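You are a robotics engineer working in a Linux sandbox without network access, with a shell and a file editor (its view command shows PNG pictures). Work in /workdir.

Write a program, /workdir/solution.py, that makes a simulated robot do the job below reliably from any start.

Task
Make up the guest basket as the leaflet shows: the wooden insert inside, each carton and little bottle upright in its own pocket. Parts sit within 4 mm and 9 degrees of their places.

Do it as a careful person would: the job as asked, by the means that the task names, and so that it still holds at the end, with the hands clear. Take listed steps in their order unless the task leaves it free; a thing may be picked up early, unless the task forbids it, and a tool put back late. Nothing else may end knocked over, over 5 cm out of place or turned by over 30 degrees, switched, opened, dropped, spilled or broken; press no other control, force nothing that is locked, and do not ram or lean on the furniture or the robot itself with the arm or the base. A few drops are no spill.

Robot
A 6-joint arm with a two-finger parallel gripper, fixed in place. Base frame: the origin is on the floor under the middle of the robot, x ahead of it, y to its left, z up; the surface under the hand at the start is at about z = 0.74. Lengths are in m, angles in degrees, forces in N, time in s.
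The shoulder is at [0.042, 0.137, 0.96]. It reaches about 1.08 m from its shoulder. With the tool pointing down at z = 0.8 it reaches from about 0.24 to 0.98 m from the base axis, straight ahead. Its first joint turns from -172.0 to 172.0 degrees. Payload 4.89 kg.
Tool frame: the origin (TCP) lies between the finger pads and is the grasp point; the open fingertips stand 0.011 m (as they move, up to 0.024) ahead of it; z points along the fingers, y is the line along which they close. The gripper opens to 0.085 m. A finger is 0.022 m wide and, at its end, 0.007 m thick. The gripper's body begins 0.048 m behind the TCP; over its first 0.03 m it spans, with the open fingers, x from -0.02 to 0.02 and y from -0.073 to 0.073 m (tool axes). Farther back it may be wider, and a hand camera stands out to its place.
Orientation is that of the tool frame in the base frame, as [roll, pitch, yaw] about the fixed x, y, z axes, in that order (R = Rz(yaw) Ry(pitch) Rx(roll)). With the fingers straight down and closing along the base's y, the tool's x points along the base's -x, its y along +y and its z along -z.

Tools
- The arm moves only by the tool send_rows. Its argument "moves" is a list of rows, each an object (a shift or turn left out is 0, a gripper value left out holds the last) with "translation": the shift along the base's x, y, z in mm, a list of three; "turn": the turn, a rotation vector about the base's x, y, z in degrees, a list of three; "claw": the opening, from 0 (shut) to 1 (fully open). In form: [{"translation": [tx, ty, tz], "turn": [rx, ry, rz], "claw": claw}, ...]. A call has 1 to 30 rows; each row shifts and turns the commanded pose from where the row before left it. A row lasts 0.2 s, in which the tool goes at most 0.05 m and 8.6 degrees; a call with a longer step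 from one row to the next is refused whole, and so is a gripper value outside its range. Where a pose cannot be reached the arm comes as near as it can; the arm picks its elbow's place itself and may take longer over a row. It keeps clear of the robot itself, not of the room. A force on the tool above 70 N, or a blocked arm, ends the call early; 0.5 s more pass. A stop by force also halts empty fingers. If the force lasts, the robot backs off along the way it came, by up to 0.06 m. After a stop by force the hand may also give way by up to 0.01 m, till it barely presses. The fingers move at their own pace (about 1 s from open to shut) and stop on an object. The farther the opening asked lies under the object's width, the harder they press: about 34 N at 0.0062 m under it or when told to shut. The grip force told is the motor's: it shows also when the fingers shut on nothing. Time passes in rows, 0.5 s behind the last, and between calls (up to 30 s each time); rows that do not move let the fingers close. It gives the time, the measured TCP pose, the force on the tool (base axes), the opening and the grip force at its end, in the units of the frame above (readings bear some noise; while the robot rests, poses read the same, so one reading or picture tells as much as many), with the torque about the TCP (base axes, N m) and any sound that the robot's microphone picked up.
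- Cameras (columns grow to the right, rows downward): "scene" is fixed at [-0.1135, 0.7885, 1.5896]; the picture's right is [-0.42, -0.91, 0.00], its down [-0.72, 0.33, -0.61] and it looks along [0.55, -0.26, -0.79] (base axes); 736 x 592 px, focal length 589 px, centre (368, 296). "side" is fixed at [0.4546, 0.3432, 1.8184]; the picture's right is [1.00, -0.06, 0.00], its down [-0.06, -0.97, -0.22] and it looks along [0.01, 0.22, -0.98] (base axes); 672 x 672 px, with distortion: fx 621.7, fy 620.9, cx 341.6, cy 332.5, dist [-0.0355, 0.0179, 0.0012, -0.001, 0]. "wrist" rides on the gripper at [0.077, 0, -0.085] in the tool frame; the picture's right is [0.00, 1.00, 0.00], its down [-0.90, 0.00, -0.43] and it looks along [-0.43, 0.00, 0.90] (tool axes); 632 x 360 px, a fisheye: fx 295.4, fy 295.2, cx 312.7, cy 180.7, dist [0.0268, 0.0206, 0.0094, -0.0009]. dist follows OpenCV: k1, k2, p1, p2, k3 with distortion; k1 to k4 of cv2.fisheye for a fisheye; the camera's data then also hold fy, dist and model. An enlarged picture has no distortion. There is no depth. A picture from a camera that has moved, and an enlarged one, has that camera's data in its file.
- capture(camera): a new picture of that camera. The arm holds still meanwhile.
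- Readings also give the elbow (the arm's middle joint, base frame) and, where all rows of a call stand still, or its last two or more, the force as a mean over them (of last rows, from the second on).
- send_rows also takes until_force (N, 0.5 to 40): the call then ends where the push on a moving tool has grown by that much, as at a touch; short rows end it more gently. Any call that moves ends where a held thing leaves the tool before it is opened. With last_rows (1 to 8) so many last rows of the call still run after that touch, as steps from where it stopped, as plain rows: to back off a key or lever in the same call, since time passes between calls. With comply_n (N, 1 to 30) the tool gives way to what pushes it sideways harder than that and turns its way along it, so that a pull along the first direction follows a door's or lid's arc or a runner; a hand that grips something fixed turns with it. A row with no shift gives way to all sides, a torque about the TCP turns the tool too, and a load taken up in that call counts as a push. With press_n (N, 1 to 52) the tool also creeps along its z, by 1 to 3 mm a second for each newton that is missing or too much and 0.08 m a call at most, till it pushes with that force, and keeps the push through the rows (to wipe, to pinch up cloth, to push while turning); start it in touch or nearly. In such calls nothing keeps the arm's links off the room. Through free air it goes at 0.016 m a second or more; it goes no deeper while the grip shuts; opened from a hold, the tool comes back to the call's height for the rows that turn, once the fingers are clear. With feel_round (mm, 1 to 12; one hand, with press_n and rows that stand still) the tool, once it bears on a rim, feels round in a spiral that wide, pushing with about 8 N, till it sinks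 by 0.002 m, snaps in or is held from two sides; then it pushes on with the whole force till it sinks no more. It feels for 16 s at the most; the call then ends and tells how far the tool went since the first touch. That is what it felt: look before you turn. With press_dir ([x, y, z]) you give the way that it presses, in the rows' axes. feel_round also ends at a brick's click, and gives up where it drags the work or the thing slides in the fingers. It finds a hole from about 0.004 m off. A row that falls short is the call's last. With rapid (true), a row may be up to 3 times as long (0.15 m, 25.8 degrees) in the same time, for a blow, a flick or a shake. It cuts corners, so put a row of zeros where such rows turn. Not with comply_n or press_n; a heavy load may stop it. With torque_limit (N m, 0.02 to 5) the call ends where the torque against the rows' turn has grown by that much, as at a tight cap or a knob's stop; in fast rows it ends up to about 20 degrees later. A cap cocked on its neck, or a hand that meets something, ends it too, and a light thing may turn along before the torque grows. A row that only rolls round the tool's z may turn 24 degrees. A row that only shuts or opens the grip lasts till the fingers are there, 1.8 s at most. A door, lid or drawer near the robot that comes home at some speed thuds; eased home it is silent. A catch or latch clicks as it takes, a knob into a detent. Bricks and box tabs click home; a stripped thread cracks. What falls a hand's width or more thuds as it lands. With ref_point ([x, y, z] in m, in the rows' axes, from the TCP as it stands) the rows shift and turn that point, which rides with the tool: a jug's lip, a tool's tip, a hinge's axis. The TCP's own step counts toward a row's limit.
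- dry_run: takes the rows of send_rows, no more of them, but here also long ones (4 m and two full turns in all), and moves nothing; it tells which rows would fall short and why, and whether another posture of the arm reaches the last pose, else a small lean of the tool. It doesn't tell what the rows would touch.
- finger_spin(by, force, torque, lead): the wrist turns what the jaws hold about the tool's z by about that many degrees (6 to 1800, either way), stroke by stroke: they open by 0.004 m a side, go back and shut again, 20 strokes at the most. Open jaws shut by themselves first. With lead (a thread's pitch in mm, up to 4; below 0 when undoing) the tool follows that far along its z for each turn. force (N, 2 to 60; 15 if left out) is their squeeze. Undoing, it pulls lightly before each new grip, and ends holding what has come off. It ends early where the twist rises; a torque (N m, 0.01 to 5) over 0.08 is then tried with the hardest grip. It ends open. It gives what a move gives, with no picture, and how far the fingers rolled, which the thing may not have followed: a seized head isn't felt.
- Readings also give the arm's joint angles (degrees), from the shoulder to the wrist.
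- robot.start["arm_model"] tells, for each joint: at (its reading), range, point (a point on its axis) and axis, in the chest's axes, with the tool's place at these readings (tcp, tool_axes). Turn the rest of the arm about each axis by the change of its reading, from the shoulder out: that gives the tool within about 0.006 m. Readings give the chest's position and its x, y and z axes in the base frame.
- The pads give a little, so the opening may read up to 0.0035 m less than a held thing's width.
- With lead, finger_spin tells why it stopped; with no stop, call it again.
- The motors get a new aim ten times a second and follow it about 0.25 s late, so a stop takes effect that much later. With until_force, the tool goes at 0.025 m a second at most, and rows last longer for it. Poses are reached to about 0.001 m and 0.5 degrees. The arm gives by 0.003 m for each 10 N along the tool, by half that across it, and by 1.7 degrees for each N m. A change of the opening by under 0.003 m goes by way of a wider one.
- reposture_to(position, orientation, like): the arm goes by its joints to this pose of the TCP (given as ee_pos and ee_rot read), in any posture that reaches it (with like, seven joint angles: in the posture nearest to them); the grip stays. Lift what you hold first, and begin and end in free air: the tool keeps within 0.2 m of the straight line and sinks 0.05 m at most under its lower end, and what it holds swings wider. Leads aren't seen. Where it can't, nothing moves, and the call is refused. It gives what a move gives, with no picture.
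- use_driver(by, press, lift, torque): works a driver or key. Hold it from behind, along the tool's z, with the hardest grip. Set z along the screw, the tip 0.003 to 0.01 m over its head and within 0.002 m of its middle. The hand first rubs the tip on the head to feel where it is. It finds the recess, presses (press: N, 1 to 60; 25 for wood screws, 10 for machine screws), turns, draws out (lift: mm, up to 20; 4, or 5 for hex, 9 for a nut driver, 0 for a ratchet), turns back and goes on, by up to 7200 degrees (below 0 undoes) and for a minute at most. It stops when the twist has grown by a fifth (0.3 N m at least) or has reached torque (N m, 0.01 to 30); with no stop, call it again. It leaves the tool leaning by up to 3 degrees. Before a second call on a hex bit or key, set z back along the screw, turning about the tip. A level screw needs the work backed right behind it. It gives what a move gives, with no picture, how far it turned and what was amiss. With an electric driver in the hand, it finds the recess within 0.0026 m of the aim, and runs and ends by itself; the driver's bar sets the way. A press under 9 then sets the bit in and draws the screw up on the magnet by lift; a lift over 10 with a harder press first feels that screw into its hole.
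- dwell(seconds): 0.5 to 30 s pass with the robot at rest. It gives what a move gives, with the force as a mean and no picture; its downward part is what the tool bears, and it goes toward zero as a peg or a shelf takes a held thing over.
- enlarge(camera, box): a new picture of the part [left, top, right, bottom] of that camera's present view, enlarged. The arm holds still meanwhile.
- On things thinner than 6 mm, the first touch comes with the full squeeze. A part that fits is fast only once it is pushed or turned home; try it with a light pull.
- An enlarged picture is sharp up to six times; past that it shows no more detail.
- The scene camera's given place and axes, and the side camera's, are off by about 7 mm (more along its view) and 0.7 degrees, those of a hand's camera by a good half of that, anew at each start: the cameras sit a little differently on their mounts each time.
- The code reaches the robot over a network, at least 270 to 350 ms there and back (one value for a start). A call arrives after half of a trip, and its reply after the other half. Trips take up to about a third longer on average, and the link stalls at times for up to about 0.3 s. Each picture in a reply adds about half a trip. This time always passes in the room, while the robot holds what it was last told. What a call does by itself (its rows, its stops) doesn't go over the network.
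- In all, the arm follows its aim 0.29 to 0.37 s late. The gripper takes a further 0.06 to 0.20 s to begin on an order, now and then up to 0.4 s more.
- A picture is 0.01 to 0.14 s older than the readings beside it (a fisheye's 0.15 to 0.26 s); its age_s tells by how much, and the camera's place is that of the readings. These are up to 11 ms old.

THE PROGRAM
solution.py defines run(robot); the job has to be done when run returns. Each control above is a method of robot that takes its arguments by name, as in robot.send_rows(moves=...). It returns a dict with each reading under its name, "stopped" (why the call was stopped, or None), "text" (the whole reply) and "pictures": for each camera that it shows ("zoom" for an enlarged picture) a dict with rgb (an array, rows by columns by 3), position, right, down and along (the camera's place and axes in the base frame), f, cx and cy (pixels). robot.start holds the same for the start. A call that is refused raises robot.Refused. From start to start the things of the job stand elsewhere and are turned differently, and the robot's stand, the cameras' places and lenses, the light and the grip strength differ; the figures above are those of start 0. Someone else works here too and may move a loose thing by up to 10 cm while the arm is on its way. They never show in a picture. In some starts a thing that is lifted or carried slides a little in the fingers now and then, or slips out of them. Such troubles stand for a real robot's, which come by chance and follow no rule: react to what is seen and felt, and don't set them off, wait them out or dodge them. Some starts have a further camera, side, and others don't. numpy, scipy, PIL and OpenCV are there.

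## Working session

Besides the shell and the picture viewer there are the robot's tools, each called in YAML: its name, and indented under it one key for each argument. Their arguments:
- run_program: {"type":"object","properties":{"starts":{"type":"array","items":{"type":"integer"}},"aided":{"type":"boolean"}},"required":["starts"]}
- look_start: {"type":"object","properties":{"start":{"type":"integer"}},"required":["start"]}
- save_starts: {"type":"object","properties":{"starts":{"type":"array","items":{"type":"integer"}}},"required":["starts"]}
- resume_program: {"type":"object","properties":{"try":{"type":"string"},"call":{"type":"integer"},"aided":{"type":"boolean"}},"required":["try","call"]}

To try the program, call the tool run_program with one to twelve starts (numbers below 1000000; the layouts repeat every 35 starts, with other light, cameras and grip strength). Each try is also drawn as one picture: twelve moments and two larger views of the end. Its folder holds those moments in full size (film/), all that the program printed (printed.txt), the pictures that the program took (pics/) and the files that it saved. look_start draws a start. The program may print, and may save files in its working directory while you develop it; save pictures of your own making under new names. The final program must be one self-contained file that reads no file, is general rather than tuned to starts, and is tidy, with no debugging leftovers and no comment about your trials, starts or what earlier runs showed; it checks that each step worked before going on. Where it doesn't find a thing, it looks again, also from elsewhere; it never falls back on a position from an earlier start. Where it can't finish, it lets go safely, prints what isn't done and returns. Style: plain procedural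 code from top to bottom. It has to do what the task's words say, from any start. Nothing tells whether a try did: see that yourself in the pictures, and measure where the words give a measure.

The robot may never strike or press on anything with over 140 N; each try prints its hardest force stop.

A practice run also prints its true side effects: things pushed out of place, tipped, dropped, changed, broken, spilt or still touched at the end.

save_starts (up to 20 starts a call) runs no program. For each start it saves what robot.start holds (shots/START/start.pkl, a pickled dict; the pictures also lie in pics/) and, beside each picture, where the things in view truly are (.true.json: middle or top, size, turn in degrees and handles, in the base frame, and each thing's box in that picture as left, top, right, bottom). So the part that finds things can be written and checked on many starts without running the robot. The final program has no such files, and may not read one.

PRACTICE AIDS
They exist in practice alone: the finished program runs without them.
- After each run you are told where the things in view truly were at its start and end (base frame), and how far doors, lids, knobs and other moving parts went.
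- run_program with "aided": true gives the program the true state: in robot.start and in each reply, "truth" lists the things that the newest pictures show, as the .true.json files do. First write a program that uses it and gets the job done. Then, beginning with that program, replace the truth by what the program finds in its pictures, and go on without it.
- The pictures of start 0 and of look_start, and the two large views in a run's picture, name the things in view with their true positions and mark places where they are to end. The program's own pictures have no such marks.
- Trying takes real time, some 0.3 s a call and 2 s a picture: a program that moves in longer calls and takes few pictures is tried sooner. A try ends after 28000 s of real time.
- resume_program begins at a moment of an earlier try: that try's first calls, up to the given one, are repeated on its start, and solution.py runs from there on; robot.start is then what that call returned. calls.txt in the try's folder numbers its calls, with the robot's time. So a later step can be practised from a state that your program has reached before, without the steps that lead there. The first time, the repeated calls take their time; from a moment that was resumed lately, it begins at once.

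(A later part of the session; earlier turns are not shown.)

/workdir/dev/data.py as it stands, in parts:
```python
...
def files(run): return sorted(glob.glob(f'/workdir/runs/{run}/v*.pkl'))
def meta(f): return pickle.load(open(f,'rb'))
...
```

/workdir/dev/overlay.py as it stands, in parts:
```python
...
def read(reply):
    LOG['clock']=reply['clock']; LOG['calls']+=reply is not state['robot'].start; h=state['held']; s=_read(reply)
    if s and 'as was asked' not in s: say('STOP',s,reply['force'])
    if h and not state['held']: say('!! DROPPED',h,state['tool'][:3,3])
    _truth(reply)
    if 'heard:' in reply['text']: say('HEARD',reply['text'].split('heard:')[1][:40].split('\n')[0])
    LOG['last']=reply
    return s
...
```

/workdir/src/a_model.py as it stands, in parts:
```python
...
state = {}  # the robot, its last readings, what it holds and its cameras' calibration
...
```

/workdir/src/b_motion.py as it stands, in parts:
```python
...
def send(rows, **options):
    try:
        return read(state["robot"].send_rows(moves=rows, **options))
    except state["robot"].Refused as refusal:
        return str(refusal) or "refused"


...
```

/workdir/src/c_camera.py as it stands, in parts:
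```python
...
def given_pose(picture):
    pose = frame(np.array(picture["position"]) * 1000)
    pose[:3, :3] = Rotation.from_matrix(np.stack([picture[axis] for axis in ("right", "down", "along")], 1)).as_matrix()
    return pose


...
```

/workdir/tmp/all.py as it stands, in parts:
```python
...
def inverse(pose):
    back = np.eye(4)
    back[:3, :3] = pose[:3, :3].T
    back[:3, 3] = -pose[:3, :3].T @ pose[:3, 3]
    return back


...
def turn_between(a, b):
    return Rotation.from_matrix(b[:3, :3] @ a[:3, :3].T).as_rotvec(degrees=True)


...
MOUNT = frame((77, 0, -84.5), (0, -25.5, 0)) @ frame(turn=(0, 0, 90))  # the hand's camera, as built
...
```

```bash
cd /workdir && grep -n "lower comb\|lower dental\|STOP\|MOVED\|SLID\|grip comb\|grip dental" runs/014_start0/log.txt | sed -n 1,90p | cut -c1-200
```

```text
167:[640.6 368  74] lower dental kit 30.0 385.55 169.61 False
168:[647.6 371  75]    grip dental kit r 0.92 sh 0.70 of 4 (0.92) change 1.4mm 0.2deg err [-0.5  0.  -0.6] tilt 0.3/0 <measure_held #120
170:[647.6 372  77] lower dental kit 90.52 0.89 0.41 False
171:[660.8 379  77]    grip dental kit r 0.92 sh 0.70 of 4 (0.92) change 0.5mm 0.5deg err [-0.4  0.1  0.1] tilt 0.4/0 <measure_held #123
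173:[660.8 379  79] lower dental kit 28.86 330.19 117.87 False
174:[675.1 383  80]    grip dental kit r 0.93 sh 0.70 of 4 (0.93) change 0.2mm 0.6deg err [0.  0.1 0.7] tilt 89.5/89 <measure_held #125
175:[675.1 383  80] lower dental kit 92.44 2.02 0.76 False
176:[686.5 390  80]    grip dental kit r 0.94 sh 0.70 of 4 (0.94) change 0.3mm 0.3deg err [-0.1 -0.2 -0.4] tilt 90.1/90 <measure_held #127
177:[686.5 390  80] lower dental kit 10.41 0.62 0.81 False
178:[695.4 397  80]    grip dental kit r 0.94 sh 0.70 of 3 (0.94) change 0.2mm 0.2deg err [-0.   0.4 -0. ] tilt 90.1/90 <measure_held #129
179:[695.4 397  80] lower dental kit 0.75 0.71 0.2 True
220:[1004.6 484 319] plan soap STOP [507.4 699.1 740. ] cost 6.2 tilt 19 w 17.8 30.8 at [14.  -0.  60.2] back [ 0.  0. 30.]
225:[1024.2 487 327] plan lotion STOP [528.8 402.9 752.1] cost 11.5 tilt 24 w 55.0 68.0 at [-15.8  16.2  27.5] back [  6.3 -10.3  27.5]
236:[1115.8 529 338] lower dental kit 28.84 329.78 117.85 False
237:[1126.4 533 339]    grip dental kit r 0.93 sh 0.64 of 4 (0.93) change 0.5mm 0.1deg err [-0.3 -0.1 -0.6] tilt 0.2/0 <measure_held #195
239:[1126.4 534 341] lower dental kit 93.57 1.07 0.43 False
240:[1139.7 541 341]    grip dental kit r 0.92 sh 0.63 of 4 (0.92) change 0.6mm 0.6deg err [ 0.2  0.3 -0.5] tilt 0.2/0 <measure_held #198
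242:[1139.7 542 343] lower dental kit 27.63 0.27 0.3 False
243:[1151.3 549 343]    grip dental kit r 0.90 sh 0.64 of 4 (0.90) change 0.1mm 0.1deg err [-0.5  0.8 -0.6] tilt 0.2/0 <measure_held #201
245:[1151.3 549 346] lower dental kit 21.18 301.76 94.68 False
246:[1160.5 552 346]    grip dental kit r 0.94 sh 0.84 of 4 (0.94) change 0.6mm 0.2deg err [0.4 0.3 0.6] tilt 89.5/89 <measure_held #203
247:[1160.5 552 346] lower dental kit 93.38 1.67 0.82 False
248:[1172.0 559 346]    grip dental kit r 0.94 sh 0.84 of 4 (0.94) change 0.6mm 0.1deg err [-0.7  0.   0.3] tilt 89.7/89 <measure_held #205
290:[1442.3 640 505] lower dental kit 29.44 304.82 156.93 False
291:[1448.9 643 505]    grip dental kit r 0.87 sh 0.85 of 2 (0.87) change 0.4mm 0.6deg err [-0.1 -0.4  0.1] tilt 0.7/0 <measure_held #244
293:[1448.9 643 506] lower dental kit 92.24 1.99 0.7 False
294:[1459.8 650 506]    grip dental kit r 0.79 sh 0.85 of 3 (0.79) change 0.6mm 0.5deg err [ 0.7 -0.  -0.2] tilt 0.2/0 <measure_held #246
296:[1459.8 650 506] lower dental kit 28.97 2.83 0.19 False
297:[1470.6 657 507]    grip dental kit r 0.83 sh 0.68 of 3 (0.83) change 0.2mm 0.2deg err [ 0.5 -0.1 -0.3] tilt 0.5/1 <measure_held #248
299:[1470.6 657 507] lower dental kit -0.12 0.58 0.55 True
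306:[1514.8 683 510] lower comb 27.28 412.93 159.95 False
307:[1524.3 687 510]    grip comb r 0.90 sh 0.69 of 4 (0.90) change 0.8mm 0.4deg err [ 0.3 -0.5 -0.3] tilt 3.8/4 <measure_held #256
309:[1524.3 687 512] lower comb 91.02 2.92 0.86 False
310:[1536.5 694 512]    grip comb r 0.90 sh 0.70 of 4 (0.90) change 0.5mm 0.2deg err [-0.1 -0.1 -0.1] tilt 3.3/3 <measure_held #258
312:[1536.5 695 515] lower comb 29.24 2.86 0.24 False
313:[1548.5 702 515]    grip comb r 0.91 sh 0.70 of 4 (0.91) change 0.2mm 0.2deg err [-0.3  0.1  0.2] tilt 3.3/3 <measure_held #261
315:[1548.5 703 518] lower comb 20.5 1.67 0.4 True
316:[1554.5 706 518]    grip comb r 0.91 sh 0.71 of 4 (0.91) change 0.6mm 0.5deg err [-0.4 -0.3  0.3] tilt 3.3/3 <measure_held #264
318:[1554.5 707 521] lower comb 28.54 0.95 0.33 False
319:[1567.7 714 521]    grip comb r 0.90 sh 0.70 of 4 (0.90) change 0.8mm 0.6deg err [-0.7  0.4 -0.5] tilt 3.5/4 <measure_held #267
321:[1567.7 714 523] lower comb -0.18 0.86 0.51 True
322:[1574.2 716 523] !! MOVED comb [-4. -2. -1.] tilt 0 hand at [-27.9  39.9  87.5]
354:[1665.0 765 541] !! MOVED soap [-2. -3.  0.] tilt 0 hand at [81.6 70.4 85. ]
355:[1665.0 765 541] !! MOVED dental kit [-3. -2.  0.] tilt 0 hand at [91.6 31.4 15. ]
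356:[1665.0 765 541] !! MOVED comb [-3. -2.  0.] tilt 0 hand at [59.6  3.4 15. ]
357:[1665.0 765 541] !! MOVED shampoo [-1. -3.  0.] tilt 0 hand at [ 63.6 101.4  84. ]
365:[1692.9 773 558] !! MOVED shower cap [ 0. 11. -5.] tilt 19 hand at [ 27.7  21.5 109.8]
462:[2082.3 1003 619] !! MOVED basket [-6. -4.  0.] tilt 0 hand at [36.9 53.4 79.1]
463:[2082.3 1003 619] !! MOVED insert [-6. -4.  0.] tilt 0 hand at [38.9 53.4 85.1]
464:[2082.3 1003 619] !! MOVED soap [-4. -5.  0.] tilt 0 hand at [77.9 72.4 88.1]
465:[2082.3 1003 619] !! MOVED dental kit [-6. -6.  0.] tilt 0 hand at [88.9 32.4 18.1]
466:[2082.3 1003 619] !! MOVED comb [-8. -5.  0.] tilt 0 hand at [56.9  4.4 18.1]
467:[2082.3 1003 619] !! MOVED shampoo [-3. -5.  0.] tilt 0 hand at [ 58.9 102.4  87.1]
468:[2082.3 1003 619] !! MOVED conditioner [-3. -4.  0.] tilt 0 hand at [17.9 99.4 87.1]
469:[2082.3 1003 619] !! MOVED bath gel [-4. -2.  0.] tilt 0 hand at [-4.1 78.4 87.1]
470:[2082.3 1003 619] !! MOVED lotion [-6. -2.  0.] tilt 0 hand at [-11.1  39.4  87.1]
474:[2090.2 1009 620] !! MOVED insert [-2. -2.  0.] tilt 0 hand at [38.1 54.2 84.6]
475:[2090.2 1009 620] !! MOVED dental kit [-2. -2.  0.] tilt 0 hand at [88.1 35.2 17.6]
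476:[2090.2 1009 620] !! MOVED comb [-2. -2.  0.] tilt 0 hand at [58.1  6.2 17.6]
480:[2097.7 1015 621] !! MOVED basket [-4. -4.  0.] tilt 0 hand at [35.6 55.3 77. ]
481:[2097.7 1015 621] !! MOVED insert [-4. -4.  0.] tilt 0 hand at [38.6 55.3 83. ]
482:[2097.7 1015 621] !! MOVED soap [-4. -5.  0.] tilt 0 hand at [75.6 75.3 86. ]
483:[2097.7 1015 621] !! MOVED dental kit [-5. -6.  0.] tilt 0 hand at [88.6 36.3 16. ]
484:[2097.7 1015 621] !! MOVED comb [-5. -5.  0.] tilt 0 hand at [58.6  7.3 16. ]
485:[2097.7 1015 621] !! MOVED shampoo [-3. -5.  0.] tilt 0 hand at [ 54.6 105.3  85. ]
486:[2097.7 1015 621] !! MOVED conditioner [-3. -4.  0.] tilt 0 hand at [ 14.6 100.3  85. ]
487:[2097.7 1015 621] !! MOVED bath gel [-3. -2.  0.] tilt 0 hand at [-6.4 78.3 85. ]
488:[2097.7 1015 621] !! MOVED lotion [-4. -3.  0.] tilt 0 hand at [-11.4  38.3  85. ]
492:[2105.1 1021 622] !! MOVED basket [-4. -4.  0.] tilt 0 hand at [34.3 56.8 76.8]
493:[2105.1 1021 622] !! MOVED insert [-5. -5.  0.] tilt 0 hand at [36.3 56.8 82.8]
494:[2105.1 1021 622] !! MOVED soap [-4. -5.  0.] tilt 0 hand at [73.3 78.8 85.8]
495:[2105.1 1021 622] !! MOVED dental kit [-5. -6.  0.] tilt 0 hand at [87.3 39.8 15.8]
496:[2105.1 1021 622] !! MOVED comb [-6. -5.  0.] tilt 0 hand at [58.3  9.8 15.8]
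497:[2105.1 1021 622] !! MOVED shampoo [-3. -5.  0.] tilt 0 hand at [ 51.3 107.8  84.8]
498:[2105.1 1021 622] !! MOVED conditioner [-3. -4.  0.] tilt 0 hand at [ 11.3 101.8  84.8]
499:[2105.1 1021 622] !! MOVED bath gel [-4. -3.  0.] tilt 0 hand at [-8.7 78.8 84.8]
500:[2105.1 1021 622] !! MOVED lotion [-5. -3.  0.] tilt 0 hand at [-12.7  38.8  84.8]
504:[2112.7 1027 622] !! MOVED basket [-4. -5.  0.] tilt 0 hand at [32.1 57.  75.6]
505:[2112.7 1027 622] !! MOVED insert [-4. -5.  0.] tilt 0 hand at [35.1 58.  81.6]
506:[2112.7 1027 622] !! MOVED soap [-3. -5.  0.] tilt 0 hand at [71.1 81.  84.6]
507:[2112.7 1027 622] !! MOVED dental kit [-5. -6.  0.] tilt 0 hand at [86.1 43.  14.6]
508:[2112.7 1027 622] !! MOVED comb [-5. -5.  0.] tilt 0 hand at [58.1 11.  14.6]
509:[2112.7 1027 622] !! MOVED shampoo [-3. -5.  0.] tilt 0 hand at [ 48.1 109.   83.6]
510:[2112.7 1027 622] !! MOVED conditioner [-3. -3.  0.] tilt 0 hand at [  8.1 102.   83.6]
511:[2112.7 1027 622] !! MOVED bath gel [-3. -3.  0.] tilt 0 hand at [-10.9  78.   83.6]
512:[2112.7 1027 622] !! MOVED lotion [-5. -3.  0.] tilt 0 hand at [-13.9  38.   83.6]
516:[2120.6 1033 623] !! MOVED basket [-4. -5.  0.] tilt 0 hand at [31.  57.7 76.2]
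517:[2120.6 1033 623] !! MOVED insert [-5. -5.  0.] tilt 0 hand at [33.  58.7 82.2]
518:[2120.6 1033 623] !! MOVED soap [-4. -8.  0.] tilt 0 hand at [68.  81.7 85.2]
519:[2120.6 1033 623] !! MOVED dental kit [-5. -8.  0.] tilt 0 hand at [85.  44.7 15.2]
```

```bash
cd /workdir && cat runs/015_start0/log.txt runs/015_start15/log.txt | cut -c1-170; head -12 runs/015_start0/calls.txt | cut -c1-300
```

```text
arrive err [-0.3 -0.8 -0.4] [0. 0. 0.] | vs cmd [-0.3 -0.8 -0.4] [0. 0. 0.] J [-0.08 -0.06  0.13  0.07  0.   -0.08]
 settle err [ 0.2  1.  -0.6] [0. 0. 0.] | vs cmd [-0.1  0.2 -1. ] [0. 0. 0.] J [0.02 0.04 0.1  0.15 0.   0.02]
 settle err [-0.4  0.   0.5] [0. 0. 0.] | vs cmd [-0.5  0.2 -0.5] [0. 0. 0.] J [ 0.03 -0.03  0.11  0.08  0.    0.03]
 settle err [ 0.5 -0.5  0.5] [0. 0. 0.] | vs cmd [ 0.  -0.3 -0. ] [0. 0. 0.] J [-0.03 -0.01  0.02  0.    0.   -0.03]
 settle err [ 0.7 -0.3 -0.6] [0. 0. 0.] | vs cmd [ 0.7 -0.6 -0.6] [0. 0. 0.] J [-0.07  0.09 -0.01  0.07  0.   -0.07]
feel60 err [-0.3  0.9 -0.3] [0. 0. 0.] | vs cmd [ 0.4  0.3 -0.9] [0. 0. 0.] J [ 0.03  0.12 -0.01  0.11  0.    0.03]
 settle err [-0.8 -0.3  0.8] [0. 0. 0.] | vs cmd [-0.4 -0.  -0.1] [0. 0. 0.] J [ 0.01 -0.04  0.07  0.03  0.    0.01]
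 settle err [ 0.6  0.4 -0.3] [0. 0. 0.] | vs cmd [ 0.2  0.4 -0.4] [0. 0. 0.] J [ 0.04  0.07 -0.02  0.05  0.    0.04]
 settle err [ 0.1 -0.6  0.9] [0. 0. 0.] | vs cmd [ 0.3 -0.2  0.5] [0. 0. 0.] J [-0.02 -0.01 -0.07 -0.08  0.   -0.02]
  down3 err [ 0.3 -0.8 -0.8] [0. 0. 0.] | vs cmd [ 0.5 -0.4 -0.3] [0. 0. 0.] J [-0.05  0.06 -0.03  0.03  0.   -0.05]
  down7 err [ 0.3 -0.6 -0.8] [0. 0. 0.] | vs cmd [ 0.5 -0.2 -1.1] [0. 0. 0.] J [-0.03  0.13  0.02  0.15  0.   -0.03]
  down12 err [ 0.4 -0.9 -0.1] [0. 0. 0.] | vs cmd [ 0.6 -0.5 -1.2] [0. 0. 0.] J [-0.06  0.13  0.03  0.16  0.   -0.06]
  down30 err [-0.8 -0.9  1. ] [0. 0. 0.] | vs cmd [-0.6 -0.5 -0.2] [0. 0. 0.] J [-0.04 -0.07  0.14  0.06  0.   -0.04]
  dwell err [-0.7 -0.9  1.1] [0. 0. 0.] | vs cmd [-0.5 -0.5 -0.1] [0. 0. 0.] J [-0.05 -0.07  0.11  0.04  0.   -0.05]
arrive err [ 1.3 -0.5  0.7] [ 0.04 -0.13  0.27] | vs cmd [ 0.8 -1.   0.6] [ 0.04 -0.13  0.27] J [-0.07  0.01 -0.12 -0.06  0.13 -0.32]
 settle err [-0.9  0.3 -0.3] [ 0.04 -0.13 -0.23] | vs cmd [-0.1 -0.7  0.3] [ 0.08 -0.25  0.05] J [-0.07 -0.2   0.22  0.24  0.01 -0.13]
 settle err [ 0.3 -0.1 -0.3] [ 0.04 -0.13 -0.23] | vs cmd [ 0.2 -0.8 -0. ] [ 0.12 -0.38 -0.18] J [-0.14 -0.28  0.38  0.49 -0.09  0.01]
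 settle err [-0.2  0.6  0.6] [-0.14  0.46  0.25] | vs cmd [ 0.  -0.2  0.6] [-0.01  0.08  0.07] J [-0.01  0.03 -0.14 -0.2   0.04 -0.07]
 settle err [0.2 0.5 0.3] [ 0.11 -0.19 -0.27] | vs cmd [0.2 0.3 0.9] [ 0.09 -0.11 -0.2 ] J [-0.04 -0.1   0.02  0.06 -0.14  0.12]
feel60 err [-0.4 -0.4 -0.6] [ 0.11 -0.19  0.23] | vs cmd [-0.2 -0.1  0.3] [ 0.2  -0.29  0.02] J [-0.06 -0.23  0.28  0.33 -0.11 -0.15]
 settle err [ 0.6 -0.9 -0.3] [-0.14  0.46 -0.25] | vs cmd [ 0.4 -1.  -0. ] [ 0.06  0.16 -0.23] J [-0.17  0.05 -0.05 -0.15 -0.1   0.02]
 settle err [-0.2  0.7 -0.2] [-0.29  0.05  0.26] | vs cmd [ 0.2 -0.3 -0.2] [-0.22  0.21  0.03] J [ 0.04  0.17 -0.22 -0.27  0.17  0.1 ]
 settle err [0.9 0.5 0.6] [ 0.11 -0.19  0.23] | vs cmd [1.1 0.2 0.4] [-0.12  0.02  0.26] J [ 0.09  0.2  -0.36 -0.22  0.18 -0.1 ]
  down3 err [-0.4 -0.1 -0.4] [ 0.11 -0.19  0.23] | vs cmd [-0.2 -0.4 -0. ] [-0.12  0.02  0.26] J [ 0.05  0.03 -0.07 -0.11  0.19 -0.14]
  down7 err [ 0.1  0.7 -0.2] [ 0.11 -0.19  0.23] | vs cmd [ 0.3  0.4 -0.2] [-0.12  0.02  0.26] J [ 0.12  0.14 -0.18 -0.1   0.16 -0.08]
  down12 err [-0.8  1.4 -0.7] [ 0.17 -0.11  0.23] | vs cmd [-0.6  1.1 -0.9] [-0.05  0.1   0.26] J [ 0.17  0.13 -0.04 -0.03  0.07 -0.07]
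  down30 err [0.  0.8 1.6] [ 0.11 -0.19  0.23] | vs cmd [0.2 0.5 0.7] [-0.12  0.02  0.26] J [ 0.13  0.07 -0.24 -0.22  0.16 -0.07]
  dwell err [-0.1  0.8  1.7] [ 0.11 -0.19  0.23] | vs cmd [0.1 0.5 0.8] [-0.12  0.02  0.26] J [ 0.13  0.06 -0.23 -0.23  0.16 -0.07]
arrive err [ 0.4 -0.2  0.8] [0. 0. 0.] | vs cmd [ 0.4 -0.2  0.8] [0. 0. 0.] J [-0.04 -0.01 -0.11 -0.12  0.   -0.04]
 settle err [ 0.4 -0.1 -0.5] [0. 0. 0.] | vs cmd [ 0.8 -0.3  0.3] [0. 0. 0.] J [-0.07  0.04 -0.09 -0.05  0.   -0.07]
 settle err [-0.5 -0.1 -0.3] [0. 0. 0.] | vs cmd [ 0.3 -0.4  0. ] [0. 0. 0.] J [-0.05 -0.01  0.01  0.    0.   -0.05]
 settle err [-0.5 -0.1 -0.4] [0. 0. 0.] | vs cmd [-0.2 -0.5 -0.4] [0. 0. 0.] J [-0.04 -0.05  0.12  0.07  0.   -0.04]
 settle err [-0.5 -0.1 -0.4] [0. 0. 0.] | vs cmd [-0.7 -0.6 -0.8] [0. 0. 0.] J [-0.02 -0.1   0.23  0.13  0.   -0.02]
feel60 err [-0.2  0.1  1.1] [0. 0. 0.] | vs cmd [-0.9 -0.5  0.3] [0. 0. 0.] J [ 0.   -0.15  0.13 -0.02  0.    0.  ]
 settle err [-0.3  0.3  0.3] [0. 0. 0.] | vs cmd [-1.2 -0.2  0.6] [0. 0. 0.] J [ 0.05 -0.16  0.1  -0.06  0.    0.05]
 settle err [-0.3  0.2 -0.9] [0. 0. 0.] | vs cmd [-1.5  0.  -0.3] [0. 0. 0.] J [ 0.08 -0.12  0.2   0.07  0.    0.08]
 settle err [0.4 0.2 0.2] [0. 0. 0.] | vs cmd [-1.1  0.2 -0.1] [0. 0. 0.] J [ 0.08 -0.08  0.11  0.03  0.    0.08]
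  down3 err [0.6 0.1 0. ] [0. 0. 0.] | vs cmd [-0.9  0.1 -0.1] [0. 0. 0.] J [ 0.06 -0.07  0.1   0.03  0.    0.06]
  down7 err [ 0.6 -0.1  0.8] [0. 0. 0.] | vs cmd [-0.9 -0.1  0.7] [0. 0. 0.] J [ 0.04 -0.13  0.05 -0.08  0.    0.04]
  down12 err [ 0.6 -0.8 -0.3] [0. 0. 0.] | vs cmd [-0.9 -0.8  0.4] [0. 0. 0.] J [-0.02 -0.18  0.15 -0.03  0.   -0.02]
  down30 err [ 1.3  0.  -0.1] [0. 0. 0.] | vs cmd [-0.2  0.   0.3] [0. 0. 0.] J [ 0.01 -0.04 -0.   -0.04  0.    0.01]
  dwell err [1.3 0.  0. ] [0. 0. 0.] | vs cmd [-0.2  0.   0.4] [0. 0. 0.] J [ 0.01 -0.04 -0.01 -0.06  0.    0.01]
arrive err [-0.5  1.8  0.5] [ 0.05  0.14 -0.23] | vs cmd [-0.7  1.8  0.9] [ 0.05  0.14 -0.23] J [ 0.12  0.06 -0.15 -0.08 -0.23  0.32]
 settle err [-0.3 -0.3 -0.3] [-0.03 -0.33  0.23] | vs cmd [-1.   1.5  0.6] [ 0.02 -0.19 -0.01] J [ 0.21 -0.08  0.02  0.21 -0.    0.24]
 settle err [ 1.  -0.8 -0.3] [0.05 0.14 0.27] | vs cmd [0.  0.7 0.3] [ 0.07 -0.05  0.26] J [ 0.08  0.08 -0.15 -0.06  0.03 -0.19]
 settle err [-0.2 -0.4 -0.7] [ 0.05  0.14 -0.23] | vs cmd [-0.2  0.3 -0.4] [0.12 0.09 0.02] J [-0.02  0.02  0.06  0.02 -0.13 -0.09]
 settle err [0.  0.6 0.4] [-0.1  -0.27 -0.23] | vs cmd [-0.2  0.9 -0. ] [ 0.02 -0.18 -0.2 ] J [ 0.09 -0.08  0.13  0.33 -0.04  0.32]
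feel60 err [-0.6 -1.2  0.4] [0.12 0.21 0.27] | vs cmd [-0.8 -0.3  0.4] [0.14 0.03 0.06] J [-0.03 -0.13  0.13 -0.02 -0.1  -0.15]
 settle err [-0.5  0.7 -0.3] [-0.03 -0.2  -0.13] | vs cmd [-1.3  0.4  0.1] [ 0.11 -0.17 -0.07] J [ 0.08 -0.22  0.3   0.33 -0.07  0.14]
 settle err [-0.8 -0.1 -0.4] [-0.03 -0.2  -0.13] | vs cmd [-2.1  0.3 -0.3] [ 0.09 -0.36 -0.19] J [ 0.14 -0.41  0.59  0.69 -0.02  0.37]
 settle err [ 0.2 -0.4  0.6] [ 0.06  0.27 -0.09] | vs cmd [-1.9 -0.1  0.3] [ 0.14 -0.09 -0.28] J [ 0.01 -0.36  0.47  0.36 -0.18  0.27]
  down3 err [ 1.3  0.3 -0.3] [ 0.06  0.27 -0.09] | vs cmd [-0.8  0.6 -0. ] [ 0.14 -0.09 -0.28] J [ 0.02 -0.18  0.28  0.35 -0.18  0.28]
  down7 err [ 0.3  0.6 -0.4] [ 0.06  0.27 -0.09] | vs cmd [-1.8  0.9 -0.4] [ 0.14 -0.09 -0.28] J [ 0.1  -0.23  0.42  0.47 -0.21  0.35]
  down12 err [0.5 0.6 0.7] [ 0.06  0.27 -0.09] | vs cmd [-1.6  0.9  0.3] [ 0.14 -0.09 -0.28] J [ 0.09 -0.24  0.33  0.36 -0.2   0.34]
  down30 err [ 1.   0.5 -0.1] [ 0.06  0.27 -0.09] | vs cmd [-1.1  0.8  0.2] [ 0.14 -0.09 -0.28] J [ 0.05 -0.19  0.28  0.35 -0.19  0.31]
  dwell err [1.  0.5 0. ] [ 0.06  0.27 -0.09] | vs cmd [-1.1  0.8  0.3] [ 0.14 -0.09 -0.28] J [ 0.05 -0.2   0.27  0.34 -0.19  0.31]
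1 1.6 s send_rows
2 3.0 s send_rows
3 4.3 s send_rows
4 5.6 s send_rows
5 6.9 s send_rows
6 10.7 s send_rows
7 12.0 s send_rows
8 13.3 s send_rows
9 14.7 s send_rows
10 16.2 s send_rows
11 17.8 s send_rows
12 19.3 s send_rows
```

```bash
cd /workdir && export OMP_NUM_THREADS=1 && cat > tmp/q1.py <<'E'
exec(open('dev/data.py').read())
np.set_printoptions(precision=3, suppress=True, linewidth=200)
for f in files('014_start0')[1:130]:
    d=meta(f)
    if d['source']!='wrist': continue
    m=inverse(d['tool'])@given_pose(d)
    print(f[-8:-4],d['tool'][:3,3],Rotation.from_matrix(d['tool'][:3,:3]).as_euler('xyz',degrees=True),'|',m[:3,3],turn_between(MOUNT,m), np.array(d['along']))
E
python3 tmp/q1.py | sed -n '1,6p;20,50p'
```

```text
v001 [ 623.2  238.1 1181.3] [-167.4  -14.5 -114. ] | [ 77.758   0.751 -84.025] [-0.089 -0.001  0.111] [ 0.259  0.099 -0.961]
v002 [ 512.4  285.7 1216.4] [-179.8   14.6 -147.3] | [ 77.902  -0.109 -84.671] [-0.043  0.037  0.079] [ 0.543  0.345 -0.765]
v003 [ 482.7  436.7 1180.6] [165.3 -17.3 173.7] | [ 77.437  -1.279 -84.549] [-0.073 -0.03  -0.017] [ 0.176  0.212 -0.961]
v004 [ 357.1  448.1 1220.9] [-179.7   16.5 -123.3] | [ 78.501   0.4   -84.477] [ 0.005 -0.049  0.098] [ 0.372  0.557 -0.743]
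v005 [ 214.7  586.8 1177.6] [-165.4  -16.4  -53.1] | [ 76.919   1.031 -84.379] [ 0.033 -0.049  0.078] [ 0.082  0.271 -0.959]
v006 [ 147.2  526.1 1216.3] [179.7  12.3 -99.3] | [ 77.748   0.759 -84.602] [0.035 0.008 0.033] [ 0.095  0.605 -0.79 ]
v021 [548.  684.9 840.4] [ 179.6    0.2 -132.3] | [ 77.816  -0.045 -84.475] [-0.046 -0.003  0.016] [ 0.287  0.325 -0.901]
v023 [324.6 518.6 912.4] [-179.9    0.   101.9] | [ 76.42   -1.007 -84.098] [-0.019  0.065 -0.012] [ 0.087 -0.42  -0.903]
v025 [320.2 518.3 883.1] [179.4   0.8 101.9] | [ 76.679  -0.91  -83.793] [ 0.119 -0.087 -0.032] [ 0.099 -0.433 -0.896]
v027 [321.1 518.6 815.6] [179.1   0.7 102. ] | [ 76.4    -1.235 -84.269] [-0.072  0.044  0.07 ] [ 0.106 -0.428 -0.897]
v029 [319.7 518.4 915.2] [179.1   0.7 102. ] | [ 76.649  -0.972 -84.568] [-0.068  0.056  0.062] [ 0.106 -0.428 -0.898]
v031 [313.3 728.1 897.5] [-179.8   -0.2 -117.7] | [ 77.963   0.492 -84.631] [ 0.017 -0.026  0.125] [ 0.203  0.377 -0.904]
v033 [312.2 727.7 830.9] [-179.9    0.2 -117.3] | [ 78.12    0.681 -84.175] [ 0.047 -0.07   0.055] [ 0.202  0.385 -0.9  ]
v035 [310.8 461.6 904.3] [ 179.8    0.  -122.3] | [ 78.208   0.306 -84.299] [-0.057 -0.055  0.054] [ 0.227  0.366 -0.902]
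v037 [312.6 461.4 836.8] [ 179.8   -0.5 -122.8] | [ 77.883   0.19  -84.523] [ 0.001 -0.011  0.063] [ 0.227  0.357 -0.906]
v039 [311.8 461.6 809.9] [-179.7   -0.5 -122.3] | [ 77.7     0.594 -84.229] [ 0.006 -0.079  0.065] [ 0.231  0.355 -0.906]
v041 [312.5 460.4 841.5] [-179.6   -0.8 -122.8] | [ 77.918   0.521 -84.226] [-0.02  -0.031  0.057] [ 0.232  0.348 -0.908]
v043 [310.7 460.3 809.7] [-179.7   -0.3 -122.3] | [ 77.553   0.262 -84.698] [-0.013 -0.007  0.066] [ 0.232  0.357 -0.905]
v045 [309.9 461.2 837.8] [-179.7   -0.3 -122.3] | [ 78.019   0.442 -84.396] [0.022 0.006 0.068] [ 0.232  0.357 -0.905]
v047 [309.7 462.4 809.9] [-179.7    0.1 -122.3] | [ 78.097   0.375 -84.34 ] [-0.042 -0.045  0.033] [ 0.235  0.363 -0.901]
v049 [309.3 461.2 909.4] [-179.7   -0.4 -122.3] | [ 77.669   0.402 -84.363] [ 0.036 -0.043  0.037] [ 0.232  0.356 -0.905]
v051 [381.4 760.9 896.6] [-179.8    0.2 -124.8] | [ 77.714  -0.197 -84.272] [-0.07  -0.055  0.044] [ 0.25   0.355 -0.901]
v053 [379.5 761.2 831.1] [ 179.7   -0.1 -127.3] | [ 77.986  -0.023 -84.365] [-0.042 -0.048  0.031] [ 0.256  0.345 -0.903]
v055 [346.  462.4 903. ] [ 179.8   -0.4 -152.6] | [ 77.973  -0.144 -84.259] [-0.076  0.013  0.048] [ 0.375  0.199 -0.906]
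v057 [350.8 464.4 840.1] [-179.6    0.5 -152.6] | [ 77.98   -0.337 -84.483] [-0.049 -0.087  0.053] [ 0.393  0.197 -0.898]
v059 [351.  464.1 810.7] [-179.7    0.  -152.7] | [ 77.998  -0.246 -84.3  ] [-0.094  0.023  0.017] [ 0.384  0.194 -0.903]
v061 [350.6 463.9 910.4] [-179.7    0.  -152.7] | [ 77.863  -0.204 -84.5  ] [-0.077  0.035  0.011] [ 0.384  0.194 -0.903]
v063 [177.7 842.6 897.1] [ 179.7   -0.1 -108.6] | [ 77.909   0.442 -84.963] [-0.074 -0.098  0.057] [ 0.132  0.41  -0.903]
v065 [177.6 841.4 831.1] [-179.8    0.3 -106.6] | [ 77.774   0.598 -84.311] [-0.     0.002  0.079] [ 0.128  0.416 -0.9  ]
v067 [374.5 485.4 903. ] [-179.9   -0.  -137.6] | [ 78.077  -0.082 -84.2  ] [-0.061 -0.061 -0.001] [ 0.319  0.29  -0.902]
v069 [374.  484.2 839.4] [-179.7   -0.4 -138.1] | [ 77.948   0.042 -84.559] [-0.068 -0.01  -0.017] [ 0.318  0.281 -0.905]
v071 [372.7 485.4 810.8] [ 179.8   -0.5 -137.5] | [ 78.012  -0.106 -84.423] [-0.048 -0.013  0.099] [ 0.31   0.288 -0.906]
v073 [372.9 484.8 911. ] [ 179.8   -0.5 -137.5] | [ 77.948   0.108 -84.123] [-0.047 -0.021  0.084] [ 0.31   0.288 -0.906]
v075 [219.3 882.2 895.5] [-179.6    0.  -106.9] | [ 77.848   0.738 -84.307] [-0.069 -0.081  0.125] [ 0.131  0.411 -0.902]
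v077 [218.2 881.3 830.3] [ 179.8    0.1 -108. ] | [ 77.897   0.698 -84.534] [ 0.025  0.009 -0.014] [ 0.131  0.412 -0.902]
v079 [379.6 523.1 901.1] [-179.7   -0.3 -107.6] | [ 77.655   0.873 -84.4  ] [-0.037 -0.057  0.012] [ 0.133  0.405 -0.904]
v081 [380.5 524.  839.8] [ 179.8    0.3 -108.1] | [ 77.729   0.626 -84.606] [ 0.019 -0.005 -0.003] [ 0.133  0.415 -0.9  ]
```

```bash
cd /workdir && export OMP_NUM_THREADS=1 && cat > tmp/q2.py <<'E'
exec(open('dev/data.py').read())
for run in ['014_start0','011_start2','011_start5','012_start17']:
    P=np.unique(np.array([meta(f)['tool'][:3,3] for f in files(run)]).round(1),axis=0)
    print(run,len(P))
    for per in (0.5,1,2): print('  ',per,np.abs(np.exp(2j*np.pi*P/per).mean(0)),np.angle(np.exp(2j*np.pi*P/per).mean(0))/2/np.pi)
E
python3 tmp/q2.py
cat src/a_model.py src/b_motion.py > solution.py; cat >> solution.py <<'E'

np.set_printoptions(precision=2, suppress=True, linewidth=220)
def run(robot):
    state.update(robot=robot, held=None, opening=85); read(robot.start)
    f=open('log.txt','w'); T0=state['tool'].copy(); tot=np.zeros(6)
    Z={'translation':[0,0,0]}
    def go(tag,rows,**o):
        nonlocal tot
        send([{'translation':list(map(float,r[:3])),'turn':list(map(float,r[3:])) or [0,0,0]} for r in rows],**o)
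        for r in rows: tot[:len(r)]+=r
        got=np.r_[(state['tool']-T0)[:3,3],turn_between(T0,state['tool'])]
        print('%-10s'%tag,'cmd',tot,'got',got,'err',(got-tot),file=f)
    for i in range(8): go('x+.3',[(0.3,0,0),(0,0,0)])
    go('5x.3',[(0,0.3,0)]*5+[(0,0,0)])
    go('10x.4',[(0,0.4,0)]*10+[(0,0,0)])
    for i in range(6): go('int',[(0,0,-3),(0,0,0)])
    for i in range(4): go('guard',[(0,0,-3)]*5,until_force=4)
    for i in range(3): go('still',[(0,0,0)]*2)
    for i in range(6): go('rx.2',[(0,0,0,0.2,0,0),(0,0,0)])
    go('5 ry.2',[(0,0,0,0,0.2,0)]*5+[(0,0,0)])
    for i in range(4): go('x1',[(1,0,0),(0,0,0)])
E
```

```text
014_start0 326
   0.5 [0.05 0.03 0.02] [ 0.05 -0.05 -0.22]
   1 [0.05 0.07 0.02] [ 0.42 -0.43  0.32]
   2 [0.06 0.03 0.08] [-0.06 -0.03 -0.18]
011_start2 44
   0.5 [0.15 0.09 0.07] [ 0.07 -0.02  0.43]
   1 [0.06 0.01 0.21] [-0.41 -0.3   0.14]
   2 [0.09 0.09 0.16] [0.2  0.03 0.37]
011_start5 66
   0.5 [0.04 0.03 0.14] [ 0.07  0.38 -0.25]
   1 [0.06 0.13 0.1 ] [ 0.18 -0.05  0.32]
   2 [0.1  0.   0.21] [-0.47 -0.46  0.16]
012_start17 69
   0.5 [0.08 0.13 0.09] [ 0.06  0.12 -0.17]
   1 [0.08 0.1  0.12] [-0.22  0.21  0.46]
   2 [0.11 0.15 0.13] [-0.26 -0.3  -0.27]
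```

run_program:
  starts: [0,15]
  aided: true

```text
start 0: the program ran to its end; ended at 52 s after 34 calls; force stops 0; side effects: none; picture: runs/016_start0/film.png
truly, at the start (base frame, m): guest basket middle [0.331, 0.509, 0.784], turned 42.0 degrees; wooden insert middle [0.551, 0.697, 0.773], turned 168.0 degrees; guest soap carton middle [0.795, 0.534, 0.766], turned -25.0 degrees; shower cap carton middle [0.801, 0.309, 0.776], turned 144.0 degrees; dental kit carton middle [0.566, 0.417, 0.748], turned 28.0 degrees; comb carton middle [0.671, 0.501, 0.748], turned 16.0 degrees; guest shampoo miniature middle [0.312, 0.728, 0.767], turned 72.0 degrees; guest conditioner miniature middle [0.38, 0.761, 0.767], turned 102.0 degrees; guest bath gel miniature middle [0.177, 0.841, 0.767], turned -32.0 degrees; guest lotion miniature middle [0.218, 0.881, 0.767], turned -39.0 degrees
truly, at the end (base frame, m): guest basket middle [0.331, 0.509, 0.784], turned 42.0 degrees; wooden insert middle [0.551, 0.697, 0.773], turned 168.0 degrees; guest soap carton middle [0.795, 0.534, 0.766], turned -25.0 degrees; shower cap carton middle [0.801, 0.309, 0.776], turned 144.0 degrees; dental kit carton middle [0.566, 0.417, 0.748], turned 28.0 degrees; comb carton middle [0.671, 0.501, 0.748], turned 16.0 degrees; guest shampoo miniature middle [0.312, 0.728, 0.767], turned 72.0 degrees; guest conditioner miniature middle [0.38, 0.761, 0.767], turned 102.0 degrees; guest bath gel miniature middle [0.177, 0.841, 0.767], turned -32.0 degrees; guest lotion miniature middle [0.218, 0.881, 0.767], turned -39.0 degrees

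start 15: the program ran to its end; ended at 50 s after 34 calls; force stops 0; side effects: none; picture: runs/016_start15/film.png
truly, at the start (base frame, m): guest basket middle [0.552, 0.544, 0.784], turned 46.0 degrees; wooden insert middle [0.399, 0.764, 0.773], turned -33.0 degrees; guest soap carton middle [0.752, 0.569, 0.766], turned -29.0 degrees; shower cap carton middle [0.805, 0.404, 0.776], turned 50.0 degrees; dental kit carton middle [0.656, 0.251, 0.748], turned 73.0 degrees; comb carton middle [0.737, 0.361, 0.748], turned 48.0 degrees; guest shampoo miniature middle [0.317, 0.56, 0.767], turned 9.0 degrees; guest conditioner miniature middle [0.187, 0.797, 0.767], turned 64.0 degrees; guest bath gel miniature middle [0.346, 0.618, 0.767], turned -126.0 degrees; guest lotion miniature middle [0.199, 0.651, 0.767], turned 165.0 degrees
truly, at the end (base frame, m): guest basket middle [0.552, 0.544, 0.784], turned 46.0 degrees; wooden insert middle [0.399, 0.764, 0.773], turned -33.0 degrees; guest soap carton middle [0.752, 0.569, 0.766], turned -29.0 degrees; shower cap carton middle [0.805, 0.404, 0.776], turned 50.0 degrees; dental kit carton middle [0.656, 0.251, 0.748], turned 73.0 degrees; comb carton middle [0.737, 0.361, 0.748], turned 48.0 degrees; guest shampoo miniature middle [0.317, 0.56, 0.767], turned 9.0 degrees; guest conditioner miniature middle [0.187, 0.797, 0.767], turned 64.0 degrees; guest bath gel miniature middle [0.346, 0.618, 0.767], turned -126.0 degrees; guest lotion miniature middle [0.199, 0.651, 0.767], turned 165.0 degrees
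```

```bash
cd /workdir && cat runs/016_start0/log.txt runs/016_start15/log.txt | cut -c1-170
```

```text
x+.3       cmd [0.3 0.  0.  0.  0.  0. ] got [0. 0. 0. 0. 0. 0.] err [-0.3  0.   0.   0.   0.   0. ]
x+.3       cmd [0.6 0.  0.  0.  0.  0. ] got [ 0.9 -0.5 -1.1  0.   0.   0. ] err [ 0.3 -0.5 -1.1  0.   0.   0. ]
x+.3       cmd [0.9 0.  0.  0.  0.  0. ] got [ 0.8 -0.4 -1.1  0.   0.   0. ] err [-0.1 -0.4 -1.1  0.   0.   0. ]
x+.3       cmd [1.2 0.  0.  0.  0.  0. ] got [ 1.1  0.4 -0.1  0.   0.   0. ] err [-0.1  0.4 -0.1  0.   0.   0. ]
x+.3       cmd [1.5 0.  0.  0.  0.  0. ] got [ 2.2  0.1 -0.2  0.   0.   0. ] err [ 0.7  0.1 -0.2  0.   0.   0. ]
x+.3       cmd [1.8 0.  0.  0.  0.  0. ] got [ 2.1  0.2 -0.2  0.   0.   0. ] err [ 0.3  0.2 -0.2  0.   0.   0. ]
x+.3       cmd [2.1 0.  0.  0.  0.  0. ] got [ 2.1  0.2 -0.1  0.   0.   0. ] err [ 0.   0.2 -0.1  0.   0.   0. ]
x+.3       cmd [2.4 0.  0.  0.  0.  0. ] got [ 2.1  0.2 -0.2  0.   0.   0. ] err [-0.3  0.2 -0.2  0.   0.   0. ]
5x.3       cmd [2.4 1.5 0.  0.  0.  0. ] got [ 1.8  1.4 -0.3  0.   0.   0. ] err [-0.6 -0.1 -0.3  0.   0.   0. ]
10x.4      cmd [2.4 5.5 0.  0.  0.  0. ] got [ 2.8  4.4 -0.2  0.   0.   0. ] err [ 0.4 -1.1 -0.2  0.   0.   0. ]
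int        cmd [ 2.4  5.5 -3.   0.   0.   0. ] got [ 2.8  4.5 -3.5  0.   0.   0. ] err [ 0.4 -1.  -0.5  0.   0.   0. ]
int        cmd [ 2.4  5.5 -6.   0.   0.   0. ] got [ 2.   5.3 -6.6  0.   0.   0. ] err [-0.4 -0.2 -0.6  0.   0.   0. ]
int        cmd [ 2.4  5.5 -9.   0.   0.   0. ] got [ 2.1  5.2 -8.6  0.   0.   0. ] err [-0.3 -0.3  0.4  0.   0.   0. ]
int        cmd [  2.4   5.5 -12.    0.    0.    0. ] got [  1.9   5.2 -12.    0.    0.    0. ] err [-0.5 -0.3  0.   0.   0.   0. ]
int        cmd [  2.4   5.5 -15.    0.    0.    0. ] got [  2.2   5.2 -15.    0.    0.    0. ] err [-0.2 -0.3  0.   0.   0.   0. ]
int        cmd [  2.4   5.5 -18.    0.    0.    0. ] got [  2.    5.3 -17.9   0.    0.    0. ] err [-0.4 -0.2  0.1  0.   0.   0. ]
guard      cmd [  2.4   5.5 -33.    0.    0.    0. ] got [  3.1   6.  -33.    0.    0.    0. ] err [ 0.7  0.5 -0.   0.   0.   0. ]
guard      cmd [  2.4   5.5 -48.    0.    0.    0. ] got [  2.4   6.3 -47.    0.    0.    0. ] err [-0.   0.8  1.   0.   0.   0. ]
guard      cmd [  2.4   5.5 -63.    0.    0.    0. ] got [  1.4   5.9 -63.6   0.    0.    0. ] err [-1.   0.4 -0.6  0.   0.   0. ]
guard      cmd [  2.4   5.5 -78.    0.    0.    0. ] got [  2.1   4.3 -78.4   0.    0.    0. ] err [-0.3 -1.2 -0.4  0.   0.   0. ]
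still      cmd [  2.4   5.5 -78.    0.    0.    0. ] got [  2.1   4.4 -78.3   0.    0.    0. ] err [-0.3 -1.1 -0.3  0.   0.   0. ]
still      cmd [  2.4   5.5 -78.    0.    0.    0. ] got [  2.1   4.4 -78.3   0.    0.    0. ] err [-0.3 -1.1 -0.3  0.   0.   0. ]
still      cmd [  2.4   5.5 -78.    0.    0.    0. ] got [  2.1   4.4 -78.3   0.    0.    0. ] err [-0.3 -1.1 -0.3  0.   0.   0. ]
rx.2       cmd [  2.4   5.5 -78.    0.2   0.    0. ] got [  2.1   4.4 -78.3   0.    0.    0. ] err [-0.3 -1.1 -0.3 -0.2  0.   0. ]
rx.2       cmd [  2.4   5.5 -78.    0.4   0.    0. ] got [  2.2   4.3 -78.3   0.5  -0.2   0. ] err [-0.2 -1.2 -0.3  0.1 -0.2  0. ]
rx.2       cmd [  2.4   5.5 -78.    0.6   0.    0. ] got [  1.9   6.7 -78.4   0.5  -0.2   0. ] err [-0.5  1.2 -0.4 -0.1 -0.2  0. ]
rx.2       cmd [  2.4   5.5 -78.    0.8   0.    0. ] got [  3.1   6.3 -78.5   0.7   0.3  -0. ] err [ 0.7  0.8 -0.5 -0.1  0.3 -0. ]
rx.2       cmd [  2.4   5.5 -78.    1.    0.    0. ] got [  2.6   5.1 -78.4   1.1   0.   -0. ] err [ 0.2 -0.4 -0.4  0.1  0.  -0. ]
rx.2       cmd [  2.4   5.5 -78.    1.2   0.    0. ] got [  2.5   5.1 -78.4   1.1   0.   -0. ] err [ 0.1 -0.4 -0.4 -0.1  0.  -0. ]
5 ry.2     cmd [  2.4   5.5 -78.    1.2   1.    0. ] got [  2.8    5.2  -78.3    1.1    1.1   -0.01] err [ 0.4  -0.3  -0.3  -0.1   0.1  -0.01]
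x1         cmd [  3.4   5.5 -78.    1.2   1.    0. ] got [  4.     5.8  -78.2    1.1    1.2   -0.01] err [ 0.6   0.3  -0.2  -0.1   0.2  -0.01]
x1         cmd [  4.4   5.5 -78.    1.2   1.    0. ] got [  4.     5.8  -78.2    1.1    1.1   -0.01] err [-0.4   0.3  -0.2  -0.1   0.1  -0.01]
x1         cmd [  5.4   5.5 -78.    1.2   1.    0. ] got [  5.1    5.5  -78.2    1.1    1.2   -0.01] err [-0.3  -0.   -0.2  -0.1   0.2  -0.01]
x1         cmd [  6.4   5.5 -78.    1.2   1.    0. ] got [  5.8    4.8  -78.2    1.1    1.2   -0.01] err [-0.6  -0.7  -0.2  -0.1   0.2  -0.01]
x+.3       cmd [0.3 0.  0.  0.  0.  0. ] got [0. 0. 0. 0. 0. 0.] err [-0.3  0.   0.   0.   0.   0. ]
x+.3       cmd [0.6 0.  0.  0.  0.  0. ] got [0.  0.  0.1 0.  0.  0. ] err [-0.6  0.   0.1  0.   0.   0. ]
x+.3       cmd [0.9 0.  0.  0.  0.  0. ] got [ 0.7 -0.5  0.4  0.   0.   0. ] err [-0.2 -0.5  0.4  0.   0.   0. ]
x+.3       cmd [1.2 0.  0.  0.  0.  0. ] got [ 0.7 -0.5  0.4  0.   0.   0. ] err [-0.5 -0.5  0.4  0.   0.   0. ]
x+.3       cmd [1.5 0.  0.  0.  0.  0. ] got [ 0.7 -0.5  0.4  0.   0.   0. ] err [-0.8 -0.5  0.4  0.   0.   0. ]
x+.3       cmd [1.8 0.  0.  0.  0.  0. ] got [ 0.7 -0.5  0.4  0.   0.   0. ] err [-1.1 -0.5  0.4  0.   0.   0. ]
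x+.3       cmd [2.1 0.  0.  0.  0.  0. ] got [ 1.4 -0.7  0.4  0.   0.   0. ] err [-0.7 -0.7  0.4  0.   0.   0. ]
x+.3       cmd [2.4 0.  0.  0.  0.  0. ] got [ 1.4 -0.6  0.4  0.   0.   0. ] err [-1.  -0.6  0.4  0.   0.   0. ]
5x.3       cmd [2.4 1.5 0.  0.  0.  0. ] got [2.3 1.4 0.4 0.  0.  0. ] err [-0.1 -0.1  0.4  0.   0.   0. ]
10x.4      cmd [2.4 5.5 0.  0.  0.  0. ] got [2.  5.5 0.3 0.  0.  0. ] err [-0.4 -0.   0.3  0.   0.   0. ]
int        cmd [ 2.4  5.5 -3.   0.   0.   0. ] got [ 2.1  5.6 -2.6  0.   0.   0. ] err [-0.3  0.1  0.4  0.   0.   0. ]
int        cmd [ 2.4  5.5 -6.   0.   0.   0. ] got [ 2.1  5.4 -6.   0.   0.   0. ] err [-0.3 -0.1  0.   0.   0.   0. ]
int        cmd [ 2.4  5.5 -9.   0.   0.   0. ] got [ 2.2  5.5 -9.6  0.   0.   0. ] err [-0.2 -0.  -0.6  0.   0.   0. ]
int        cmd [  2.4   5.5 -12.    0.    0.    0. ] got [  1.9   5.3 -12.4   0.    0.    0. ] err [-0.5 -0.2 -0.4  0.   0.   0. ]
int        cmd [  2.4   5.5 -15.    0.    0.    0. ] got [  2.2   6.5 -15.5   0.    0.    0. ] err [-0.2  1.  -0.5  0.   0.   0. ]
int        cmd [  2.4   5.5 -18.    0.    0.    0. ] got [  2.    5.6 -18.3   0.    0.    0. ] err [-0.4  0.1 -0.3  0.   0.   0. ]
guard      cmd [  2.4   5.5 -33.    0.    0.    0. ] got [  1.9   4.5 -32.7   0.    0.    0. ] err [-0.5 -1.   0.3  0.   0.   0. ]
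guard      cmd [  2.4   5.5 -48.    0.    0.    0. ] got [  2.2   5.3 -47.5   0.    0.    0. ] err [-0.2 -0.2  0.5  0.   0.   0. ]
guard      cmd [  2.4   5.5 -63.    0.    0.    0. ] got [  2.1   5.2 -62.7   0.    0.    0. ] err [-0.3 -0.3  0.3  0.   0.   0. ]
guard      cmd [  2.4   5.5 -78.    0.    0.    0. ] got [  2.4   5.9 -77.6   0.    0.    0. ] err [0.  0.4 0.4 0.  0.  0. ]
still      cmd [  2.4   5.5 -78.    0.    0.    0. ] got [  2.4   5.9 -77.4   0.    0.    0. ] err [0.  0.4 0.6 0.  0.  0. ]
still      cmd [  2.4   5.5 -78.    0.    0.    0. ] got [  2.4   5.9 -77.4   0.    0.    0. ] err [0.  0.4 0.6 0.  0.  0. ]
still      cmd [  2.4   5.5 -78.    0.    0.    0. ] got [  2.4   5.9 -77.4   0.    0.    0. ] err [0.  0.4 0.6 0.  0.  0. ]
rx.2       cmd [  2.4   5.5 -78.    0.2   0.    0. ] got [  2.4   5.9 -77.4   0.    0.    0. ] err [ 0.   0.4  0.6 -0.2  0.   0. ]
rx.2       cmd [  2.4   5.5 -78.    0.4   0.    0. ] got [  2.4   5.8 -77.4   0.5  -0.1   0. ] err [ 0.   0.3  0.6  0.1 -0.1  0. ]
rx.2       cmd [  2.4   5.5 -78.    0.6   0.    0. ] got [  2.5   5.8 -78.6   0.5  -0.1   0. ] err [ 0.1  0.3 -0.6 -0.1 -0.1  0. ]
rx.2       cmd [  2.4   5.5 -78.    0.8   0.    0. ] got [  2.5   5.8 -78.5   0.5  -0.1   0. ] err [ 0.1  0.3 -0.5 -0.3 -0.1  0. ]
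rx.2       cmd [  2.4   5.5 -78.    1.    0.    0. ] got [  2.5   5.8 -78.4   1.   -0.3   0. ] err [ 0.1  0.3 -0.4 -0.  -0.3  0. ]
rx.2       cmd [  2.4   5.5 -78.    1.2   0.    0. ] got [  2.4   5.8 -78.5   1.   -0.3   0. ] err [ 0.   0.3 -0.5 -0.2 -0.3  0. ]
5 ry.2     cmd [  2.4   5.5 -78.    1.2   1.    0. ] got [  2.6    5.6  -78.6    1.2    0.7   -0.01] err [ 0.2   0.1  -0.6  -0.   -0.3  -0.01]
x1         cmd [  3.4   5.5 -78.    1.2   1.    0. ] got [  3.6    5.2  -78.5    1.2    0.7   -0.01] err [ 0.2  -0.3  -0.5  -0.   -0.3  -0.01]
x1         cmd [  4.4   5.5 -78.    1.2   1.    0. ] got [  4.3    5.   -78.4    1.2    0.7   -0.01] err [-0.1  -0.5  -0.4  -0.   -0.3  -0.01]
x1         cmd [  5.4   5.5 -78.    1.2   1.    0. ] got [  5.7    6.   -77.4    1.2    0.7   -0.01] err [ 0.3   0.5   0.6  -0.   -0.3  -0.01]
x1         cmd [  6.4   5.5 -78.    1.2   1.    0. ] got [  6.4    4.5  -77.4    1.2    0.7   -0.01] err [ 0.   -1.    0.6  -0.   -0.3  -0.01]
```

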